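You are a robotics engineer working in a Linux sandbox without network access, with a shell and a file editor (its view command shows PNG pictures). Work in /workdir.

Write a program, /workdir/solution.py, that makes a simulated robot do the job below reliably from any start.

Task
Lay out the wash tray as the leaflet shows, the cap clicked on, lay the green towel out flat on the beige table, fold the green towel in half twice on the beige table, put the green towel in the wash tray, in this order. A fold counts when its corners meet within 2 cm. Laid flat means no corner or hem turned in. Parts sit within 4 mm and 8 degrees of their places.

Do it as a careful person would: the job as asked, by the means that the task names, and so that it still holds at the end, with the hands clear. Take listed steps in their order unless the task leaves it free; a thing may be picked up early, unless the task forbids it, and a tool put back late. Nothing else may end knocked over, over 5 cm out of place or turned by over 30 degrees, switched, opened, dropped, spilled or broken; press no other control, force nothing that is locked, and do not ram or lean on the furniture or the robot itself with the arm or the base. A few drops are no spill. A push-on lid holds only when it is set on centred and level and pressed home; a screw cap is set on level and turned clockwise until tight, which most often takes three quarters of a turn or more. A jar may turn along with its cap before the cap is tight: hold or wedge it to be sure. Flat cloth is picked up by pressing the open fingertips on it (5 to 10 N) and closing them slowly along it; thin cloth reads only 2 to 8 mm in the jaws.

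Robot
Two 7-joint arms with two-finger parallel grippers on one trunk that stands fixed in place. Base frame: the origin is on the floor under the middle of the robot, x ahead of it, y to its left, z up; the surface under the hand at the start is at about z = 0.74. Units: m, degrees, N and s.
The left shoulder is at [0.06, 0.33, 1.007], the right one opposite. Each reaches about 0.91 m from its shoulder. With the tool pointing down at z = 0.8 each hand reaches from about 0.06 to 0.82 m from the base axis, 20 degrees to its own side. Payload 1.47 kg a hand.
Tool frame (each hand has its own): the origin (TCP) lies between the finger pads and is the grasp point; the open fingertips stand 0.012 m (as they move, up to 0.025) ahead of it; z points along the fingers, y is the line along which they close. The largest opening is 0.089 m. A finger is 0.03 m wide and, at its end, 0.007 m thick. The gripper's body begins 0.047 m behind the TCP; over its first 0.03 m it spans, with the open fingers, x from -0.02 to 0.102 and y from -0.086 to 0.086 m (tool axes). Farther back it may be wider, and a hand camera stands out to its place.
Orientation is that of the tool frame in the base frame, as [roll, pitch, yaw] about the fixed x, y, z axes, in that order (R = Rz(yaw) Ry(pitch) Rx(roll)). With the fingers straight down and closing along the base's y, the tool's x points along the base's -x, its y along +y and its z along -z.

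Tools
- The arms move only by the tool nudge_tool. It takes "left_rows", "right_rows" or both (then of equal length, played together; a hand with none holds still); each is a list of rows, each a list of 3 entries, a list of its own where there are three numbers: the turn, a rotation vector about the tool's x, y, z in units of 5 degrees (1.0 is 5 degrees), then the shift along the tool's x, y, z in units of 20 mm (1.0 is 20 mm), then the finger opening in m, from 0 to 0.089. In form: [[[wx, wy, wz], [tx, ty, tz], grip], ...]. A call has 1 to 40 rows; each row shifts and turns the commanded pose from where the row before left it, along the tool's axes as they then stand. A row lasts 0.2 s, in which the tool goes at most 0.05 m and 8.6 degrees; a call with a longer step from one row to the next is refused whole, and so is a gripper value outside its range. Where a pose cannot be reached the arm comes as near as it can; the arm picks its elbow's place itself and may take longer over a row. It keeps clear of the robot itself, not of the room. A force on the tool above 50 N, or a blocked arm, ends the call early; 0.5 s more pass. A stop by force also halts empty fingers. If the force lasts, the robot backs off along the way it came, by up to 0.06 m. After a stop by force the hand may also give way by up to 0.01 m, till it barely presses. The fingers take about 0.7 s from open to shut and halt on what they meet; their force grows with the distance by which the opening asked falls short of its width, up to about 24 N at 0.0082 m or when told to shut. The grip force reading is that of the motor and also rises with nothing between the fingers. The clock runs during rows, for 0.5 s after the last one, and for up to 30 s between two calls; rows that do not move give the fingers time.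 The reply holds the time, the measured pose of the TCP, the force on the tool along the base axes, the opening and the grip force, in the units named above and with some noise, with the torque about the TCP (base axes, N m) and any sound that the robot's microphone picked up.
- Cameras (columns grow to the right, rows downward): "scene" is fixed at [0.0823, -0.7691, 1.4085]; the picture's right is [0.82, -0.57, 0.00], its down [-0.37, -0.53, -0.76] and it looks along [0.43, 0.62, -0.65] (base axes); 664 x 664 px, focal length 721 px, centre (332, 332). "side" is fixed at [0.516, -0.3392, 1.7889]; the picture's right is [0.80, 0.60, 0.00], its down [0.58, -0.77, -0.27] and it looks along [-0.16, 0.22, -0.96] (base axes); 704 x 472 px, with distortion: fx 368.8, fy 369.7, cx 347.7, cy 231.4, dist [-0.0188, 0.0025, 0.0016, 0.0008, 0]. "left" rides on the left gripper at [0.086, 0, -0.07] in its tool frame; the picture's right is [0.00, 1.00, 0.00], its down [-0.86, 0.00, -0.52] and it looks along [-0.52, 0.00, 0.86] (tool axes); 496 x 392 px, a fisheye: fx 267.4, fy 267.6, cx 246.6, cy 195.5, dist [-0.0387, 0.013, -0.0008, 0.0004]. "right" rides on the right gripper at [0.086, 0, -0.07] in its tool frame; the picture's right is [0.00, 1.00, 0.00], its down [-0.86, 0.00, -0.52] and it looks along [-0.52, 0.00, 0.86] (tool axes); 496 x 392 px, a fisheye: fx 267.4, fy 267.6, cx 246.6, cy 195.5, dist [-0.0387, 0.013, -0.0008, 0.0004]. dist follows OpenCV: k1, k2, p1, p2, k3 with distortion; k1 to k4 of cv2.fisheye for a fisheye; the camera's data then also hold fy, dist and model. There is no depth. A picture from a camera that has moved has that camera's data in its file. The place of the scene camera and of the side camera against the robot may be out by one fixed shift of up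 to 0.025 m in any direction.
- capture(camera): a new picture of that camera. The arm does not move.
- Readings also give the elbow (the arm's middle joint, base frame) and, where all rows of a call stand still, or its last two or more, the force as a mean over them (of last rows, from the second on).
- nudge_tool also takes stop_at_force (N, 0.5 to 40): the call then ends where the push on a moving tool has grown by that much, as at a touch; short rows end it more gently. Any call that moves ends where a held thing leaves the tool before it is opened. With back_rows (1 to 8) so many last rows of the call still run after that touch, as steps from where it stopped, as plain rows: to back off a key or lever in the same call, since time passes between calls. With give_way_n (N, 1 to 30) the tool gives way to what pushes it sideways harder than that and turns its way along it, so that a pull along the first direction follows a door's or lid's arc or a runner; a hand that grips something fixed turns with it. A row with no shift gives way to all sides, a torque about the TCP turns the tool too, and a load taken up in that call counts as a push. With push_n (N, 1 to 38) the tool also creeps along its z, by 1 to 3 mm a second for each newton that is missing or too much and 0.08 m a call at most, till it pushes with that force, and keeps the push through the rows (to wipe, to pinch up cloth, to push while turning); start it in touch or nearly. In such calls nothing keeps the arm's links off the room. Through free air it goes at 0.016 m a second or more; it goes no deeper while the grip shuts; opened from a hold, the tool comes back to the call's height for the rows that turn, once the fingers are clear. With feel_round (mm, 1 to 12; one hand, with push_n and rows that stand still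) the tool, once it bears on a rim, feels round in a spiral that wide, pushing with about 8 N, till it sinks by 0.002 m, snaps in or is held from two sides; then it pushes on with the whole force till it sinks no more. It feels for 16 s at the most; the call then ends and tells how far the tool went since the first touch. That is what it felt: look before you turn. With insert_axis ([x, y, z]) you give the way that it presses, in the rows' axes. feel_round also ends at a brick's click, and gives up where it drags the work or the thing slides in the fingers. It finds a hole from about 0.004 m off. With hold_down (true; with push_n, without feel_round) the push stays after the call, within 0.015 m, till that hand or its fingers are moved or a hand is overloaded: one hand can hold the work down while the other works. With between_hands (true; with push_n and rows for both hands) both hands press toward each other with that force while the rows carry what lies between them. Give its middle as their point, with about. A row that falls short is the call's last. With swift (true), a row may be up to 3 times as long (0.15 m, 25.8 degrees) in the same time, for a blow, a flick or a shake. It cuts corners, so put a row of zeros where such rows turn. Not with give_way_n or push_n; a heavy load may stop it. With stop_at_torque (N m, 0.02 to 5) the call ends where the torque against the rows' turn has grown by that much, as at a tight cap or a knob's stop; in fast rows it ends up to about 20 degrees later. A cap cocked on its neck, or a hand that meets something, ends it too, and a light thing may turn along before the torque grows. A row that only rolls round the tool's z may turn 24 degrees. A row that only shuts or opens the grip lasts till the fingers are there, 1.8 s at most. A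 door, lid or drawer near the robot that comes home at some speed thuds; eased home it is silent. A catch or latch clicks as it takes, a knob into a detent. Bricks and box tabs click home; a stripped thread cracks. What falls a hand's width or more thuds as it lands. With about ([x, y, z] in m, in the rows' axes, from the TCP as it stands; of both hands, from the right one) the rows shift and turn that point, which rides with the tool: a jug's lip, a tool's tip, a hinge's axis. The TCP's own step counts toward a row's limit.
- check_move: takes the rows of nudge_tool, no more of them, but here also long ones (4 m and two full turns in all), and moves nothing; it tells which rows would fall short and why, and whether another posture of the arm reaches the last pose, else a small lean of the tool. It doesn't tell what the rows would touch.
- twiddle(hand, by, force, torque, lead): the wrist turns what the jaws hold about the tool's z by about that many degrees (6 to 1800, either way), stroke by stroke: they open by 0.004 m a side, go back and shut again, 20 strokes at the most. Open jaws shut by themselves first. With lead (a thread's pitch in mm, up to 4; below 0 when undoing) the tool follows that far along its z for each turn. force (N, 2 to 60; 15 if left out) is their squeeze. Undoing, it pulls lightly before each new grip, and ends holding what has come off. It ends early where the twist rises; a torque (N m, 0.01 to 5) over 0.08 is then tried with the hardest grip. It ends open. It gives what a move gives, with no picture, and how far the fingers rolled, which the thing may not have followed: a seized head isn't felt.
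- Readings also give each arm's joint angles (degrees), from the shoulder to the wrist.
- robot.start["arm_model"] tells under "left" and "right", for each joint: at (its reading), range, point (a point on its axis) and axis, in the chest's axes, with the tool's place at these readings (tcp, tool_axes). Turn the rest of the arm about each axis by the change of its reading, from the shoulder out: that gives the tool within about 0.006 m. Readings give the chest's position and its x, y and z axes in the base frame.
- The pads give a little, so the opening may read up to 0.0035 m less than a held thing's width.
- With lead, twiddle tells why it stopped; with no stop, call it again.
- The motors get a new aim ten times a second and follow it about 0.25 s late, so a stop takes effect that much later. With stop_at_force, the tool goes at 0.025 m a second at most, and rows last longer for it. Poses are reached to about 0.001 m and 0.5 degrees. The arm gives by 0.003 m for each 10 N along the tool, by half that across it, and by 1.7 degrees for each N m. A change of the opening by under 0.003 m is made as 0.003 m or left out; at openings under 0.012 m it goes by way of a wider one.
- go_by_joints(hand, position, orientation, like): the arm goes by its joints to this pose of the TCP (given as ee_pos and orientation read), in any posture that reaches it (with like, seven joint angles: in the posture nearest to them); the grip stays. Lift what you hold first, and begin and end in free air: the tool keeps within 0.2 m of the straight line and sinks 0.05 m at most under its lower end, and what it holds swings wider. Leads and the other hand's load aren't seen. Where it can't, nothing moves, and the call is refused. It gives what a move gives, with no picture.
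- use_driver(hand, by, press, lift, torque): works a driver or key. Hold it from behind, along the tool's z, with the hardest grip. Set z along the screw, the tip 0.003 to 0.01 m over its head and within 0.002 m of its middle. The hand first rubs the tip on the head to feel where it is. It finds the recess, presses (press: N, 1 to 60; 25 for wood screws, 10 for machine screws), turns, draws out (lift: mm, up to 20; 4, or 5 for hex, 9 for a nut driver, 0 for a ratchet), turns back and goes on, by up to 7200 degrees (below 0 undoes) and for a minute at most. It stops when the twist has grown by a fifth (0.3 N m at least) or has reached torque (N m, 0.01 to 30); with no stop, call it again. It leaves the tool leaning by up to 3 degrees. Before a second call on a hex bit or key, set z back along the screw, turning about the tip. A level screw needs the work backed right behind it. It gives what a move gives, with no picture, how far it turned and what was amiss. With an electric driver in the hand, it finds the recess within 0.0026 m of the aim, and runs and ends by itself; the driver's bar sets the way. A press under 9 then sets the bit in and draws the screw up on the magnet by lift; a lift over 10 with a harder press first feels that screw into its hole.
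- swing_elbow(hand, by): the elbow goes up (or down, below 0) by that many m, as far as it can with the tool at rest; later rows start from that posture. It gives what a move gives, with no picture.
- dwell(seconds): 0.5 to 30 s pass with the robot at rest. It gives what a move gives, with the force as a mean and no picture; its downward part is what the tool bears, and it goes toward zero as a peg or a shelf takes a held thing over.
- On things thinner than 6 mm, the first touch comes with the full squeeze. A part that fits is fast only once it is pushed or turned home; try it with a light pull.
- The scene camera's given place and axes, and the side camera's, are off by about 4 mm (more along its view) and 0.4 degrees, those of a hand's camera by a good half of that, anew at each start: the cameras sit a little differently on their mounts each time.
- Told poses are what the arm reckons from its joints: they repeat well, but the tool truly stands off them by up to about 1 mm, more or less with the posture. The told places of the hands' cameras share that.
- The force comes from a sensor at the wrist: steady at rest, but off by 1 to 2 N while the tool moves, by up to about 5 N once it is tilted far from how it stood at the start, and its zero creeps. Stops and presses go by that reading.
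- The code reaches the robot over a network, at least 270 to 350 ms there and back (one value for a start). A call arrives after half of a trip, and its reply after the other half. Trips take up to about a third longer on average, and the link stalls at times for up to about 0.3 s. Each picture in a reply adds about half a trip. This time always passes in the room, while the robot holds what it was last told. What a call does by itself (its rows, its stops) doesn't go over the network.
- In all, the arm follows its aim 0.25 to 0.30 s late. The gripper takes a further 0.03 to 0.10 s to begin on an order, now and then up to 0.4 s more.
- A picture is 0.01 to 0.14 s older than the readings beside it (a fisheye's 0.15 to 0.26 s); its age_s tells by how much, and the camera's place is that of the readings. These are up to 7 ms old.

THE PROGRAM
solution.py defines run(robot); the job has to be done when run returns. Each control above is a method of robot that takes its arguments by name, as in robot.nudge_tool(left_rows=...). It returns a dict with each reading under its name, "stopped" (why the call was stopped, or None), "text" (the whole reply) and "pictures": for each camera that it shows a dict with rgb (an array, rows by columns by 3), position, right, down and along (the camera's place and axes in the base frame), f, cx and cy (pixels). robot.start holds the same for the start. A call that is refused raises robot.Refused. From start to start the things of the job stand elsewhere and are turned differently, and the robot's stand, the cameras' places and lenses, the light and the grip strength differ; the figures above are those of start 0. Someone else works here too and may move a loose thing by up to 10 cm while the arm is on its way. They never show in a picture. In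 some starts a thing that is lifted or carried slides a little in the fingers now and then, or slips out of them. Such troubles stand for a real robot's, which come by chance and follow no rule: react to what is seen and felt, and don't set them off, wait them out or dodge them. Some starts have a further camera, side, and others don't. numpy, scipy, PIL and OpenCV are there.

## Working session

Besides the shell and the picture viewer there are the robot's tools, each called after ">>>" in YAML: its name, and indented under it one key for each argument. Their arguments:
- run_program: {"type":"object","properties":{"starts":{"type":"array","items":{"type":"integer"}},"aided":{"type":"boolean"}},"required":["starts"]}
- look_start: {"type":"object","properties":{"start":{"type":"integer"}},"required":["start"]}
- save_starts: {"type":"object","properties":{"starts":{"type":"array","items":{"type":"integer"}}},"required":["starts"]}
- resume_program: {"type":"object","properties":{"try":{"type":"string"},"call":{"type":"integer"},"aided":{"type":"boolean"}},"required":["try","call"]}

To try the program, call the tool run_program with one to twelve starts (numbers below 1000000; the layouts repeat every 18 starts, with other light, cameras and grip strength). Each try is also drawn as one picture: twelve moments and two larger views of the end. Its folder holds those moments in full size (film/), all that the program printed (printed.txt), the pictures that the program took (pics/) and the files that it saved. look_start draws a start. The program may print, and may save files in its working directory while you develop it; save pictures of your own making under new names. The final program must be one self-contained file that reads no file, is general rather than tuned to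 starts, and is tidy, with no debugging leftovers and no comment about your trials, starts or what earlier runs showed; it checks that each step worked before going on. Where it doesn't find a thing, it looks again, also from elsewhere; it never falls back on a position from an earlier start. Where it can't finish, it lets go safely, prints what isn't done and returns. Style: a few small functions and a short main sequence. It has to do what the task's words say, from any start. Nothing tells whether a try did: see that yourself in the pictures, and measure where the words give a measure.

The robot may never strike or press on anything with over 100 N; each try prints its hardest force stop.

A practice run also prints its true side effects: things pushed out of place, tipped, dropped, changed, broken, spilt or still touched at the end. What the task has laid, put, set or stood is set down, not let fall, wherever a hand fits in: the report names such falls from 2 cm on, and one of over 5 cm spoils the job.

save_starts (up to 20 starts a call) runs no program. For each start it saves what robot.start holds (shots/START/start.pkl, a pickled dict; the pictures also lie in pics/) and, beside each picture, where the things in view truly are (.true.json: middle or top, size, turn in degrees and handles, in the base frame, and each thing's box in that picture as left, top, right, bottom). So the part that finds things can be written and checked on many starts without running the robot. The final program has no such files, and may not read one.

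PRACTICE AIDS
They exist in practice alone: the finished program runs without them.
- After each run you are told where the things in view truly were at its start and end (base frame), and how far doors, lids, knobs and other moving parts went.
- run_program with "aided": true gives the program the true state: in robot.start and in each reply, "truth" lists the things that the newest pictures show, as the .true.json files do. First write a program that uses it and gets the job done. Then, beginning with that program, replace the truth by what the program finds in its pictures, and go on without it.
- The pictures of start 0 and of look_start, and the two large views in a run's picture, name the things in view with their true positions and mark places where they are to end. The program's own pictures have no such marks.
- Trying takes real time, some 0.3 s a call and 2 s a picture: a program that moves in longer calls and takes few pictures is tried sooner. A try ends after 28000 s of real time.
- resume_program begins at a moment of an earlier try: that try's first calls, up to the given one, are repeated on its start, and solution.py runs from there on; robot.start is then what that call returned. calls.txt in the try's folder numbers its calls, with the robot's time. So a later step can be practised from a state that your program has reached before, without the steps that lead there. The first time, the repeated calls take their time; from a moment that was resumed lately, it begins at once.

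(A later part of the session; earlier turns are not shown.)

```bash
cd /workdir; cat src/cam.py src/shapes.py src/room.py
```

```text
# ---------------------------------------------------------------- pictures

# log(red/green), log(blue/green) and log brightness, each against the beige table
COLOURS = {
    "table": [(0, 0, 0), (0, 0.02, -0.5)],
    "white": [(-0.055, 0.13, 0.35), (-0.06, 0.14, -0.15)],
    "grey": [(-0.09, 0.18, -0.7)],
    "dark": [(0, 0.1, -1.5)],
    "wood": [(0.2, -0.11, -0.3), (0.27, -0.2, -0.9)],
    "green": [(-0.64, -0.15, -0.6), (-0.3, -0.05, -0.45), (-0.6, -0.1, -1.4)],
    "pink": [(0.38, 0.28, 0.1)],
    "magenta": [(0.58, 0.43, -0.55)],
    "orange": [(0.5, -0.55, -0.25), (0.62, -0.7, -0.7)],
    "yellow": [(0.13, -0.65, -0.2), (0.15, -1.2, -0.8)],
    "blue": [(-0.7, 0.65, -0.7)],
}
NAMES = list(COLOURS)
FINGER_ROWS = 335


def tint(rgb):
    logs = np.log(cv2.GaussianBlur(rgb.astype(np.float32), (0, 0), 1.0) + 4)
    return np.stack([logs[..., 0] - logs[..., 1], logs[..., 2] - logs[..., 1], logs.mean(-1)], -1)


def sample(image, pixels):
    """Reads an image between its pixels; 0 beyond its edge."""
    return ndimage.map_coordinates(image, [pixels[..., 1], pixels[..., 0]], order=1)


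class View:
    """A picture of a hand's fisheye camera: its geometry and the colour name of each pixel."""

    def __init__(self, picture, mount=np.zeros(6), beige=None):
        self.rgb = picture["rgb"]
        self.told = np.array(picture["position"], float), np.array([picture[k] for k in ("right", "down", "along")], float).T
        self.focal = np.array([picture["f"], picture["fy"]])
        self.centre = np.array([picture["cx"], picture["cy"]])
        self.lens = np.r_[picture["dist"][::-1], 1.0]
        self.remount(mount)
        self.tint = tint(self.rgb)
        self.beige = self.table_tint() if beige is None else beige
        self.tint -= self.beige
        shades = [(index, shade) for index, name in enumerate(NAMES) for shade in COLOURS[name]]
        distance = [(((self.tint - np.float32(shade)) * np.float32([1, 1, 0.16])) ** 2).sum(-1) for _, shade in shades]
        self.labels = np.array([index for index, _ in shades])[np.argmin(distance, 0)]
        self.labels[FINGER_ROWS:] = NAMES.index("dark")
        blocked = cv2.morphologyEx(self.mask("dark"), cv2.MORPH_OPEN, np.ones((9, 9)))
        self.clear = 1 - cv2.dilate(blocked, np.ones((7, 7)))

    def remount(self, mount):
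        """Corrects the told pose by a shift (m) and a turn (rad) along the camera's axes."""
        place, axes = self.told
        self.place, self.axes = place + axes @ mount[:3], axes @ Rotation.from_rotvec(mount[3:]).as_matrix()

    def table_tint(self):
        """The commonest light tint in front of the robot."""
        pixels = self.pixels(np.mgrid[0.3:0.8:0.01, -0.3:0.4:0.01, TABLE:TABLE + 0.001].reshape(3, -1).T).astype(int)
        columns, rows = pixels[np.all((pixels > 5) & (pixels < [490, 300]), 1)].T
        tints = self.tint[rows, columns][self.tint[rows, columns, 2] > 3.8]
        alike = np.linalg.norm(tints[::10, None, :2] - tints[:, :2], axis=2) < 0.03
        return np.median(tints[alike[alike.sum(1).argmax()]], 0)

    def mask(self, *names):
        return np.isin(self.labels, [NAMES.index(name) for name in names]).astype(np.float32)

    def pixels(self, points):
        local = (points - self.place) @ self.axes
        radius = np.hypot(local[..., 0], local[..., 1]) + 1e-12
        angle = np.minimum(np.arctan2(radius, local[..., 2]), 1.5)
        return self.centre + self.focal * local[..., :2] * (angle * np.polyval(self.lens, angle ** 2) / radius)[..., None]

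    def rays(self, pixels):
        flat = (np.asarray(pixels, float) - self.centre) / self.focal
        angle = radius = np.linalg.norm(flat, axis=-1) + 1e-12
        for _ in range(5):
            angle = radius / np.polyval(self.lens, angle ** 2)
        return np.concatenate([flat * (np.sin(angle) / radius)[..., None], np.cos(angle)[..., None]], -1) @ self.axes.T

    def ground(self, pixels, height=0.0):
        """Where the rays of these pixels come down to a height over the table."""
        rays = self.rays(pixels)
        return self.place + rays * ((TABLE + height - self.place[2]) / np.minimum(rays[..., 2], -1e-3))[..., None]


# ---------------------------------------------------------------- rigid things; a pose is [x, y, height of the foot, yaw]

class Shape:
    """A convex thing of one colour: a rounded rectangle, drawn in by some inset at each height."""

    def __init__(self, colours, length, width, radius, profile):
        self.colours, self.length, self.width = colours.split(), length, width
        self.height, self.round = profile[-1][0], radius * 2 >= length
        self.middle = (profile[0][0] + self.height) / 2
        ways = heading(np.arange(7.5, 360, 15)).T
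        centres = np.sign(ways) * (np.array([length, width]) / 2 - radius)
        self.points = np.vstack([np.c_[centres + ways * (radius - inset), np.full(len(ways), z)] for z, inset in profile])
        box = np.array(list(itertools.product(*(np.linspace(-0.5, 0.5, count) for count in (7, 5, 7)))))
        box = box[np.hypot(box[:, 0], box[:, 1]) < (0.57 if self.round else 1)]
        self.solid = (box + UP / 2) * [length, width, self.height]


def posed(points, pose):
    return points @ turn(UP, pose[3]).T + at(pose[:2], pose[2])


def outline(shape, pose, view, count=80):
    """Points of the shape that lie along its outline in a view, with their pixels and outward normals."""
    rays = posed(shape.points, pose) - view.place
    flat = rays[:, :2] / np.maximum(-rays[:, 2:], 1e-3)
    loop = cv2.convexHull(flat.astype(np.float32), returnPoints=False).ravel()
    loop = np.r_[loop, loop[0]]
    run = np.r_[0, np.cumsum(np.linalg.norm(np.diff(flat[loop], axis=0), axis=1))]
    points = np.stack([np.interp(np.linspace(0, run[-1], count, endpoint=False), run, c) for c in shape.points[loop].T], 1)
    pixels = view.pixels(posed(points, pose))
    normals = (np.roll(pixels, 1, 0) - np.roll(pixels, -1, 0))[:, ::-1] * [1, -1]
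    normals *= np.sign(np.sum(normals * (pixels - pixels.mean(0)))) / (np.linalg.norm(normals, axis=1, keepdims=True) + 1e-9)
    return points, pixels, normals


def edges(shape, pose, view, reach):
    """Outline points whose colour edge lies within reach (m), that edge's pixels, the normals, and how many were in sight."""
    points, pixels, normals = outline(shape, pose, view)
    span = max(2.5, reach * view.focal[0] / np.linalg.norm(at(pose[:2], pose[2]) - view.place))
    steps = np.arange(-span - 1, span + 1.01, 0.5)
    lines = pixels[:, None] + steps[:, None] * normals[:, None]
    profile = ndimage.gaussian_filter1d(sample(view.mask(*shape.colours), lines), 2.0, axis=1, mode="nearest")
    fall = profile[:, :-1] - profile[:, 1:]
    crossing = (profile[:, :-1] >= 0.5) & (profile[:, 1:] < 0.5)
    offsets = steps[:-1] + 0.5 * (profile[:, :-1] - 0.5) / np.maximum(fall, 1e-6)
    offset = offsets[np.arange(len(points)), np.where(crossing, np.abs(offsets), 1e9).argmin(1)]
    found = pixels + np.clip(offset, -99, 99)[:, None] * normals
    in_sight = (sample(view.clear, pixels) > 0.99) & ((pose[2] < 0.007) | (pose[2] + points[:, 2] > DECK))
    good = crossing.any(1) & in_sight & (sample(view.clear, found) > 0.99)
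    return points[good], found[good], normals[good], in_sight.sum()


def misfit(pose, views, matches):
    return np.concatenate([np.sum((view.pixels(posed(points, pose)) - found) * normals, 1)
                           for view, (points, found, normals, _) in zip(views, matches)])


def fit(shape, pose, views, free=(0, 1, 3), reaches=(0.015, 0.008, 0.004, 0.002)):
    """Fits the shape's outline to the views; gives the pose and the share of the outline that agrees."""
    pose, free = np.array(pose, float), [i for i in free if i != 3 or not shape.round]
    scale = np.array([0.001, 0.001, 0.001, 1.0])[free]

    def moved(change):
        return pose + np.bincount(free, change * scale, 4)

    for reach in reaches:
        matches = [edges(shape, pose, view, reach) for view in views]
        if sum(len(match[0]) for match in matches) < 15:
            return pose, 0.0
        pose = moved(optimize.least_squares(lambda change: np.r_[misfit(moved(change), views, matches), 0.05 * change],
                                            np.zeros(len(free)), loss="cauchy", f_scale=reach * 350, max_nfev=8).x)
    return pose, np.sum(np.abs(misfit(pose, views, matches)) < 2.2) / max(sum(match[3] for match in matches), 45)


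def find(shape, views, wanted=lambda pose: True, height=0.0):
    """The pose that agrees best with all views, starting from the blobs of the shape's colour in each."""
    tried, best = [], (None, 0.0)
    for view in views:
        mask = cv2.morphologyEx(view.mask(*shape.colours), cv2.MORPH_OPEN, np.ones((3, 3))).astype(np.uint8)
        for contour in cv2.findContours(mask, cv2.RETR_EXTERNAL, cv2.CHAIN_APPROX_NONE)[0]:
            centre, sides, yaw = cv2.minAreaRect(view.ground(contour[:, 0], height + shape.middle)[:, :2].astype(np.float32))
            pose = np.array([*centre, height, yaw + 90 * (sides[1] > sides[0])])
            sized = 0.5 * shape.width < min(sides) and max(sides) < 1.3 * shape.length + 2 * shape.height
            if not sized or not wanted(pose) or sum(np.linalg.norm(pose[:2] - old) < 0.01 for old in tried) > 1:
                continue
            tried.append(pose[:2])
            best = max(best, fit(shape, pose, views), key=lambda result: result[1])
    return best


def calibrate(shape, pose, views):
    """The camera's true seat on its mount, and the shape's pose, from views of it from several sides."""
    scale, state = np.r_[0.001, 0.001, 0, 0.2, [0.001] * 3, [0.002] * 3], np.zeros(10)

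    def errors(state, matches):
        for view in views:
            view.remount(state[4:] * scale[4:])
        return np.r_[misfit(pose + state[:4] * scale[:4], views, matches), 0.01 * state[:4], 0.7 * state[4:]]

    for reach in (0.01, 0.005, 0.003):
        matches = [edges(shape, pose + state[:4] * scale[:4], view, reach) for view in views]
        state = optimize.least_squares(errors, state, args=(matches,), loss="cauchy", f_scale=reach * 250).x
        errors(state, matches)
    return state[4:] * scale[4:], pose + state[:4] * scale[:4]


TRAY = Shape("wood", 0.306, 0.290, 0.0005, [(0, 0), (0.028, 0)])
DISH = Shape("white grey", 0.090, 0.058, 0.006, [(0, 0.003), (0.0175, 0)])
SOAP = Shape("pink", 0.074, 0.044, 0.008, [(0, 0.007), (0.002, 0.002), (0.007, 0), (0.019, 0), (0.024, 0.002), (0.026, 0.007)])
SCRUBBER = Shape("orange", 0.076, 0.032, 0.005, [(0.014, 0.002), (0.017, 0), (0.026, 0), (0.030, 0.003)])
BOTTLE = Shape("yellow", 0.050, 0.050, 0.025, [(0, 0.002), (0.003, 0), (0.074, 0), (0.106, 0.012)])
CAP = Shape("white grey", 0.033, 0.033, 0.0165, [(0, 0), (0.021, 0), (0.023, 0.002)])


# ---------------------------------------------------------------- the work place

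# how high a thing of each colour may stand over the table
TALLEST = {"table": -1, "white": 0.27, "grey": 0.27, "dark": 1, "wood": 0.03, "green": 0.08, "pink": 0.16,
           "magenta": 0.16, "orange": 0.04, "yellow": 0.11, "blue": 0.14}
HIGH = TABLE + 0.27
PARK = {"left": (np.array([0.36, 0.40, 1.10]), down(35, -15)), "right": (np.array([0.36, -0.40, 1.10]), down(-35, -15))}


def height_limits(view):
    """For each pixel, how high the thing that it shows may stand; prints on a white card count as the card."""
    limits = np.array([TALLEST[name] for name in NAMES], np.float32)[view.labels]
    patches = ndimage.label(cv2.dilate(view.mask("white", "grey", "dark"), np.ones((3, 3))) == 0)[0]
    limits[(patches > 0) & (np.bincount(patches.ravel())[patches] < 7000)] = TALLEST["white"]
    return ndimage.maximum_filter(limits, 5)


def obstacles(views):
    """Points of a 1 cm grid that stand on the table and that every view shows as filled by something."""
    grid = np.moveaxis(np.mgrid[0.15:1.05:0.01, -0.7:0.8:0.01, TABLE + 0.01:TABLE + 0.275:0.01], 0, -1)
    filled, seen = np.ones(grid.shape[:3], bool), np.zeros(grid.shape[:3])
    for view in views:
        points = grid[filled]
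        pixels = view.pixels(points)
        shown = sample(view.clear, pixels) > 0.99
        seen[filled] += shown
        filled[filled.copy()] = ~shown | (sample(height_limits(view), pixels) > points[:, 2] - TABLE - 0.005)
    filled &= seen >= 3
    for level in range(1, filled.shape[2]):
        below = ndimage.binary_closing(filled[..., level - 1], np.ones((3, 3))) | filled[..., level - 1]
        filled[..., level] &= below | np.roll(below, 1, 0)
    return grid[filled]


def hand_spheres(gap):
    """The gripper as spheres [x, y, z, radius] in the tool frame."""
    half = [(0.007, gap / 2 + 0.005, 0.012, 0.008), (-0.007, gap / 2 + 0.005, 0.012, 0.008), (0, gap / 2 + 0.008, -0.015, 0.015),
            (0, gap / 2 + 0.02, -0.045, 0.018), (0, gap / 2 + 0.03, -0.065, 0.016),
            (0, 0.018, -0.075, 0.036), (0, 0.018, -0.11, 0.036), (0, 0.015, -0.14, 0.038)]
    middle = [(-0.042, 0, -0.098, 0.024), (0.088, 0, -0.075, 0.022), (0.06, 0, -0.11, 0.012), (0, 0, -0.18, 0.045), (0, 0, -0.24, 0.055)]
    return np.vstack([half, np.array(half) * [1, -1, 1, 1], middle])


class Bench(Arms):
    """The robot together with what it has seen of the table."""

    def __init__(self, robot):
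        super().__init__(robot)
        self.mount = {hand: np.zeros(6) for hand in SIDE}
        self.beige = {hand: View(robot.start["pictures"][hand]).beige for hand in SIDE}
        self.views, self.tray, self.clutter = [], None, None

    def look(self, hand):
        return View(self.robot.capture(camera=hand)["pictures"][hand], self.mount[hand], self.beige[hand])

    def travel(self, hand, place, axes, grip=None):
        """Takes an empty hand up, over and down to a pose."""
        here, high = self.place(hand), HIGH
        if np.linalg.norm(here - place) < 0.07 and Rotation.from_matrix(axes @ self.axes(hand).T).magnitude() < 0.3:
            return self.move(hand, place, axes, grip)
        if here[2] < high - 0.01:
            self.move(hand, self.over(hand, here, self.axes(hand), high), speed=0.24)
        above = self.over(hand, place, axes, high)
        if not self.swing(hand, above, axes):
            self.park(OTHER[hand])
            if not self.swing(hand, above, axes):
                return False
        if np.linalg.norm(above - place) > 0.002 or grip is not None and abs(grip - self.grip[hand]) > 0.002:
            return self.move(hand, place, axes, grip, speed=0.24)
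        return True

    def over(self, hand, place, axes, height):
        """A place at that height over the given one, drawn toward the shoulder as far as the arm needs it."""
        inward = unit((self.model[hand].shoulder - place) * [1, 1, 0])
        for shift in np.arange(0, 0.2, 0.02):
            above = np.r_[place[:2], max(place[2], height)] + shift * inward
            if self.model[hand].solve(above, axes, margin=3.0) is not None:
                return above
        return np.r_[place[:2], max(place[2], height)]

    def park(self, hand):
        place, axes = PARK[hand]
        if np.linalg.norm(self.place(hand) - place) > 0.02:
            if self.place(hand)[2] < HIGH - 0.01:
                self.move(hand, self.over(hand, self.place(hand), self.axes(hand), HIGH), speed=0.24)
            self.swing(hand, place, axes)

    def survey(self, shift=0.0):
        """Pictures of the whole table from both hands, and the clutter that they show."""
        self.views = []
        for hand, far in (("left", 0.22), ("right", -0.13)):
            self.park(OTHER[hand])
            for place, axes in ((np.array([0.43, SIDE[hand] * 0.05 + shift, 1.09]), down(-SIDE[hand] * 10, -12)),
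                                (np.array([0.69, far + shift, 1.09]), down(180, 25, 0)), PARK[hand]):
                if self.travel(hand, place, axes, OPEN):
                    self.views.append(self.look(hand))
        self.clutter = obstacles(self.views)

    def measure_tray(self):
        """Finds the tray and uses it to calibrate the right hand's camera."""
        for shift in (0.0, -0.06, 0.06):
            self.survey(shift)
            pose, agreement = find(TRAY, self.views)
            if agreement > 0.3:
                break
        else:
            raise Failed("the wash tray was not found")
        pose[3] = wrap(pose[3], 90)
        own = self.views[-3:]
        for yaw, height, ahead in ((-90, 0.15, 0.10), (-180, 0.24, 0.08), (-270, 0.15, 0.10)):
            place, axes = posed(np.array([ahead, 0, height]), pose), down(yaw + pose[3], -8)
            if self.travel("right", place, axes):
                own.append(self.look("right"))
        self.mount["right"], self.tray = calibrate(TRAY, pose, own)
        self.views += own[3:]
        self.clutter = obstacles(self.views)

    def in_tray(self, x, y, height=0.0):
        return posed(np.array([x, y, height]), self.tray)

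    def on_table(self, pose):
        x, y = (pose[:2] - self.tray[:2]) @ turn(UP, self.tray[3])[:2, :2]
        return -0.19 < x < 0.5 and -0.2 < y < 0.85


def room(tree, poses, gap, load=np.zeros((0, 3))):
    """The least distance from the gripper, and from points that it carries, to the points of a tree."""
    spheres = np.vstack([hand_spheres(gap), np.c_[load, np.zeros(len(load))]])
    centres = np.array([place + spheres[:, :3] @ axes.T for place, axes in poses])
    over_table = np.where(spheres[:, 3] > 0.015, centres[..., 2] - TABLE, 1.0)
    return (np.minimum(tree.query(centres, distance_upper_bound=0.12)[0], over_table) - spheres[:, 3]).min()
```

```bash
cd /workdir; cat src/parts.py ea.py src/dev.py
```

```text
# ---------------------------------------------------------------- the parts of the wash tray

def label_signs(pose, view):
    """For each degree round the bottle, how surely a view shows its white label (above 0) or its yellow wall."""
    pose, normals = fit(BOTTLE, pose, [view], reaches=(0.004, 0.002))[0], np.c_[heading(np.arange(360)).T, np.zeros(360)]
    ring = at(pose[:2], pose[2]) + 0.025 * normals + np.linspace(0.04, 0.062, 5)[:, None, None] * UP
    distance, pixels = np.linalg.norm(view.place - ring, axis=-1), view.pixels(ring)
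    facing = np.clip(np.sum((view.place - ring) * normals, -1) / distance - 0.2, 0, 1) * sample(view.clear, pixels)
    return np.sum(facing ** 2 / distance * np.clip(4 * sample(view.tint[..., 1], pixels) + 1.4, -1, 1), 0)


def label_bearing(signs):
    score = ndimage.uniform_filter1d(signs, 161, mode="wrap")
    return bearing(heading(np.flatnonzero(score > score.max() - 1e-4 * np.ptp(score))).sum(1))


class Part:
    """A loose part: how high over its foot the fingertips take it, and where it was last seen."""

    def __init__(self, name, shape, tips):
        self.name, self.shape, self.tips, self.pose, self.signs = name, shape, tips, None, np.zeros(360)

    def holds(self):
        """Ways to take it, upright ones first: the yaw against its own, the lean, and its width between the fingers."""
        shape = self.shape
        sides = [(yaw, shape.width) for yaw in range(0, 360, 20 if shape.round else 180)]
        sides += [(yaw, shape.length) for yaw in (90, 270) if not shape.round and shape.length < 0.08]
        return [(yaw, lean, width) for lean in (0, -15, 15, -30, 30, -42, -54) for yaw, width in sides]

    def grasp(self, pose, hold):
        yaw, lean, width = hold
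        axes = down(pose[3] + yaw, lean)
        pads = at(pose[:2], pose[2] + 0.006 + max(self.tips, 0.011 * bool(lean)))
        return pads + (0.006 - fingertip(width)) * axes[:, 2], axes

    def spot(self, views, wanted, heights=(0.0,)):
        """Takes its pose from the views, if they show it."""
        results = [] if self.pose is None else [fit(self.shape, self.pose, views)]
        for height in heights:
            if not any(agreement > 0.7 for _, agreement in results):
                results.append(find(self.shape, views, wanted, height))
        pose, agreement = max(results, key=lambda result: result[1])
        if agreement < 0.35:
            note("spot", self.name, "NOT FOUND", results)
            return False
        if self.shape is BOTTLE:
            stayed = self.pose is not None and np.linalg.norm(pose[:2] - self.pose[:2]) < 0.008
            self.signs = stayed * self.signs + sum(label_signs(pose, view) for view in views)
            pose[3] = label_bearing(self.signs)
        elif self.pose is not None:
            pose[3] = self.pose[3] + (0 if self.shape.round else wrap(pose[3] - self.pose[3], 180))
        note("spot", self.name, pose, round(agreement, 2))
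        self.pose = pose
        return True

    def off(self, goal):
        """How far it is from a pose: the shift in m, and the turn in degrees."""
        period = {BOTTLE: 360, CAP: 1e-6}.get(self.shape, 180)
        return np.linalg.norm(self.pose[:2] - goal[:2]), abs(wrap(self.pose[3] - goal[3], period))


class Layout:
    """Brings the parts to their places in the tray."""

    def __init__(self, bench):
        self.bench, self.placed = bench, []
        self.parts = [Part("soap dish", DISH, 0.010), Part("soap", SOAP, 0.014), Part("scrubber", SCRUBBER, 0.016),
                      Part("bottle", BOTTLE, 0.046), Part("cap", CAP, 0.005)]
        self.take_stock()

    def take_stock(self):
        """Finds the parts that are not yet placed in the bench's survey, and takes all parts out of its clutter."""
        bench = self.bench
        for part in self.parts:
            if part in self.placed or part.spot(bench.views, bench.on_table, (0.0, BAY, DECK)):
                beside = cKDTree(posed(part.shape.solid, part.pose)[:, :2]).query(bench.clutter[:, :2])[0] < 0.022
                bench.clutter = bench.clutter[~beside]

    def tree(self, without):
        things = [posed(part.shape.solid, part.pose) for part in self.parts if part is not without and part.pose is not None]
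        return cKDTree(np.vstack([self.bench.clutter, *things]))

    def goal(self, part):
        dish, _, _, bottle, _ = self.parts
        if part.shape is SOAP:
            return dish.pose + [0, 0, 0.004, 0]
        if part.shape is CAP:
            return bottle.pose + [0, 0, 0.086, 0]
        y, height, yaw = {DISH: (0.085, 0.020, 90), SCRUBBER: (-0.008, 0.018, 0), BOTTLE: (-0.0905, 0.008, 180)}[part.shape]
        return np.r_[self.bench.in_tray(0.1055, y)[:2], height, yaw + self.bench.tray[3]]

    def carries(self, tree, hand, part, hold, goals):
        """Ways to carry the part to one of the goals, low ones first, each with the room that it leaves."""
        bench, (start, axes) = self.bench, part.grasp(part.pose, hold)
        load = (posed(part.shape.solid[::2], part.pose) - start) @ axes
        for height, goal, via in itertools.product((0.015, 0.05, 0.08, 0.12, 0.18), goals, ([], [(0.09, 0.2)], [(-0.02, 0.2)])):
            end, turned = part.grasp(goal, hold)
            first, last = (place + UP * max(height - foot, 0.036 * (foot > 0)) for place, foot in ((start, part.pose[2]), (end, goal[2])))
            between = [bench.in_tray(*point, start[2] - TABLE - part.pose[2] + max(height, 0.05)) for point in via]
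            poses = [(first, axes)] + bench.route(hand, (first, axes), between + [last], turned)
            free = room(tree, poses, hold[2], load)
            if free > 0 and bench.reaches(hand, [(end, turned), poses[0]] + poses[::-2]):
                yield free, goal, poses

    def free_spots(self, tree, hand, part):
        """Poses on the table where the right hand can take the part upright."""
        shoulder = self.bench.model[hand].shoulder[:2]
        spots = [self.bench.in_tray(x, y, 0.01) for y in (0.23, 0.29, 0.35, 0.41) for x in (0.14, 0.08, 0.2, 0.02, -0.04)]
        spots.sort(key=lambda spot: -round(min(tree.query(spot)[0], 0.085), 2))
        return [np.r_[spot[:2], 0, part.pose[3] + bearing(spot[:2] - shoulder) - bearing(part.pose[:2] - shoulder) + extra]
                for spot in spots if self.bench.reaches("right", [(spot + 0.15 * UP, down(180))]) for extra in (0, 50, -50)][:9]

    def plans(self, part, direct):
        """Ways to move the part, to its place if direct and else to a free spot, each with the room that it leaves."""
        bench, tree = self.bench, self.tree(part)
        for hold, hand in itertools.product(part.holds(), ("right", "left")):
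            if direct and (hand == "left" or hold[1] or hold[2] > part.shape.width):
                continue
            place, axes = part.grasp(part.pose, hold)
            approach = [(place - back * axes[:, 2], axes) for back in (0, 0.03, 0.07, 0.11)]
            if not bench.reaches(hand, approach[::3]):
                continue
            free = room(tree, approach, min(hold[2] + 0.02, OPEN))
            if free < -0.02:
                continue
            turns = {BOTTLE: [0], CAP: range(0, 360, 90)}.get(part.shape, [0, 180])
            goals = [self.goal(part) + [0, 0, 0, yaw] for yaw in turns] if direct else self.free_spots(tree, hand, part)
            way = first_roomy(self.carries(tree, hand, part, hold, goals), 0.012)
            if way:
                yield min(free, way[0]), hand, hold, *way[1:]

    def plan(self, part):
        best = first_roomy(itertools.chain(self.plans(part, True), self.plans(part, False)), 0.008)
        note("plan", part.name, best and best[:4], best and best[4][0][0])
        if not best:
            raise Failed(f"the {part.name} is out of reach")
        return best[1:]

    def approach(self, part, hand, hold):
        """Comes down to the part, looking at it on the way; False if it is not where it was."""
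        bench, before = self.bench, part.pose
        bench.park(OTHER[hand])
        for back in (0.11, 0.05):
            place, axes = part.grasp(part.pose, hold)
            bench.travel(hand, place - back * axes[:, 2], axes, OPEN)
            if not part.spot([bench.look(hand)], lambda pose: np.linalg.norm(pose[:2] - before[:2]) < 0.16, [before[2]]):
                part.pose = None
                return False
            shift, twist = part.off(before)
            if shift > 0.012 or twist > 12:
                return False
        return True

    def pick(self, part, hand, hold):
        bench, (place, axes) = self.bench, part.grasp(part.pose, hold)
        bench.move(hand, place - 0.03 * axes[:, 2], axes, min(hold[2] + 0.02, OPEN), speed=0.1, least=2)
        bench.move(hand, place, axes, stop_at_force=5)
        if np.linalg.norm(bench.place(hand) - place) < 0.008:
            bench.move(hand, grip=hold[2] + 0.004, least=2)
            bench.move(hand, grip=hold[2] - 0.012, least=5)
            if abs(bench.gap(hand) - hold[2]) < 0.006:
                return True
        self.let_go(hand, hold[2])
        return False

    def let_go(self, hand, width):
        bench = self.bench
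        bench.move(hand, grip=min(width + 0.012, OPEN), least=3)
        bench.move(hand, bench.place(hand) - 0.05 * bench.axes(hand)[:, 2], speed=0.12)

    def sag(self, part, hand, hold):
        """How far the camera shows the part to hang below its intended seat in the fingers."""
        bench = self.bench
        yaw = bearing([bench.axes(hand)[1, 1], -bench.axes(hand)[0, 1]]) - hold[0]
        meant = np.r_[bench.place(hand) - part.grasp(np.array([0, 0, 0, yaw]), hold)[0], yaw]
        seen, agreement = fit(part.shape, meant, [bench.look(hand)], [2], (0.008, 0.004, 0.002))
        note("inhand", meant, seen - meant, round(agreement, 2))
        return meant[2] - seen[2] if agreement > 0.2 else np.nan

    def set_down(self, part, hand, hold, goal, slide):
        """Lowers the part till it bears and works it in where it has met a rim; True if it is down."""
        bench, (place, axes) = self.bench, part.grasp(goal, hold)
        if goal[2] > 0:
            bench.move(hand, place + (0.028 + slide) * UP, axes, speed=0.1)
        bench.move(hand, place - 0.008 * UP, axes, speed=0.015 if goal[2] > 0 else 0.025, stop_at_force=4)
        push = 28 if part.shape is CAP else 10
        for options in ({}, {"feel_round": 4}):
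            if goal[2] > 0 and bench.place(hand)[2] > place[2] + slide + (0.003 if options or part.shape is not CAP else -0.003):
                bench.move(hand, least=10, push_n=push, **options)
        note("down", bench.place(hand) - place, slide)
        return goal[2] == 0 or -0.006 < bench.place(hand)[2] - place[2] < slide + 0.004

    def shift(self, part):
        """Moves the part once: to its place if that can be done, else to a free spot."""
        bench = self.bench
        hand, hold, goal, poses = self.plan(part)
        if not self.approach(part, hand, hold) or not self.pick(part, hand, hold):
            return
        sag = self.sag(part, hand, hold) if goal[2] > 0 else np.nan
        while True:
            bench.follow([{hand: (*pose, None)} for pose in poses], speed=0.15)
            part.pose, part.signs = goal, 0.1 * np.roll(part.signs, round(goal[3] - part.pose[3]))
            if abs(bench.gap(hand) - hold[2]) > 0.006:
                part.pose = None
                break
            slide = np.nan_to_num(self.sag(part, hand, hold) - sag) if goal[2] > 0 else 0.0
            if self.set_down(part, hand, hold, goal, np.clip(slide, 0, 0.012)):
                break
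            tree = self.tree(part)
            way = first_roomy(self.carries(tree, hand, part, hold, self.free_spots(tree, hand, part)), 0.012)
            if not way:
                break
            _, goal, poses = way
        self.let_go(hand, hold[2])

    def seated(self, part):
        """Looks at the tray and the part from two sides and tells whether the part sits in its place."""
        bench, goal, views = self.bench, self.goal(part), []
        if part.off(goal)[0] > 0.02:
            return False
        for yaw in (-55, 55):
            if bench.travel("right", at(goal[:2] - 0.07 * heading(yaw), 0.16), down(yaw), OPEN):
                views.append(bench.look("right"))
        tray, agreement = fit(TRAY, bench.tray, views)
        note("tray", tray, agreement)
        bench.tray = tray if agreement > 0.3 else bench.tray
        if not part.spot(views, lambda pose: True, ()):
            part.pose = None
            return False
        shift, twist = part.off(self.goal(part))
        rise = fit(part.shape, part.pose, views, (0, 1, 2, 3))[0][2] - goal[2]
        note("seated", part.name, shift, twist, rise)
        return shift < 0.003 and twist < 5 and rise < 0.003

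    def put(self, part):
        for _ in range(12):
            if part.pose is None:
                self.bench.survey()
                self.take_stock()
            elif self.seated(part):
                return self.placed.append(part)
            elif part.pose is not None:
                self.shift(part)
        raise Failed(f"the {part.name} is not in its place")


def first_roomy(options, enough):
    """The first option whose room is enough, else the roomiest."""
    best = None
    for option in options:
        if option[0] >= enough:
            return option
        best = option if best is None or option[0] > best[0] else best
    return best


def run(robot):
    import traceback
    robot = Spy(robot); b = Bench(robot)
    try:
        b.measure_tray(); print('tray', b.tray, b.mount['right']*1000)
        L = Layout(b)
        for part in L.parts: L.put(part)
        b.park('right')
    except Exception:
        print(traceback.format_exc())
# ---- development only
import pickle, time
np.set_printoptions(precision=4, suppress=True, linewidth=200)
_LOG = open('log.txt', 'w')
def print(*a, **k):
    _LOG.write(' '.join(str(x) for x in a) + '\n'); _LOG.flush()
note = print; _T0 = time.time()
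class Spy:
    def __init__(s, robot):
        s._r = robot; s.start = robot.start; s.Refused = robot.Refused; s.n = 0; s.truth = {}; s._see(robot.start)
        pickle.dump({a: b for a, b in robot.start.items() if a != 'text'}, open('start.pkl', 'wb'))
    def _see(s, r):
        for t in r.get('truth') or []:
            key = t['name'] + (' top' if t['name'] == 'wash tray' and 'top' in t else '')
            old = s.truth.get(key); s.truth[key] = t
            if old and t['name'].split()[-1] in ('dish', 'soap', 'scrubber', 'cap', 'tray') + (('bottle',) if 'lotion' in key else ()) and 'centre' in t and (old['centre'], old.get('yaw'), old.get('tilt')) != (t['centre'], t.get('yaw'), t.get('tilt')):
                print('     TRUE', key, t['centre'], t.get('yaw'), t.get('tilt'))
            if key == 'green towel' and (not old or old['own_corners'] != t['own_corners']):
                print('     TRUE towel', t['own_corners'], t['top_z'], t['lies_open'], {k: v for k, v in t.items() if k not in ('name', 'centre', 'corners', 'own_corners', 'top_z', 'lies_open', 'box')} or '')
    def __getattr__(s, name):
        f = getattr(s._r, name)
        def call(**k):
            t0 = time.time()
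            try: r = f(**k)
            except s.Refused as e:
                print('   REFUSED', name, str(e)[:200]); raise
            s.n += 1
            if name == 'capture':
                pickle.dump(({a: b for a, b in r.items() if a != 'text'}), open('cap%03d.pkl' % s.n, 'wb'))
                print('  #%d capture %s real %.0f took %.1f' % (s.n, k['camera'], time.time() - _T0, time.time() - t0))
            elif 't' in r:
                hs = [h for h in SIDE if h + '_rows' in k or k.get('hand') == h]
                o = {a: b for a, b in k.items() if not a.endswith('_rows') and a not in ('hand', 'position', 'orientation', 'like')}
                extra = [l[:170] for l in r['text'].split('\n') if not l.startswith(('t:', 'left_', 'right_', 'chest', 'left joints allow', 'right joints allow', 'truth')) and 'as much as was asked' not in l]
                print('  #%d %.1f (%.1f) %s %s' % (s.n, r['t'], time.time() - t0, name[:5], o or ''), *['%s %s F%s g%.1f/%.0f q%s' % (h[0], r[h + '_ee_pos'], r.get(h + '_mean force', r[h + '_force']), r[h + '_finger_gap'] * 1000, r[h + '_grasp_force'], [int(x) for x in r[h + '_joint angles']]) for h in hs], 'STOP' if r['stopped'] else '', *extra)
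            s._see(r)
            return r
        return call
```

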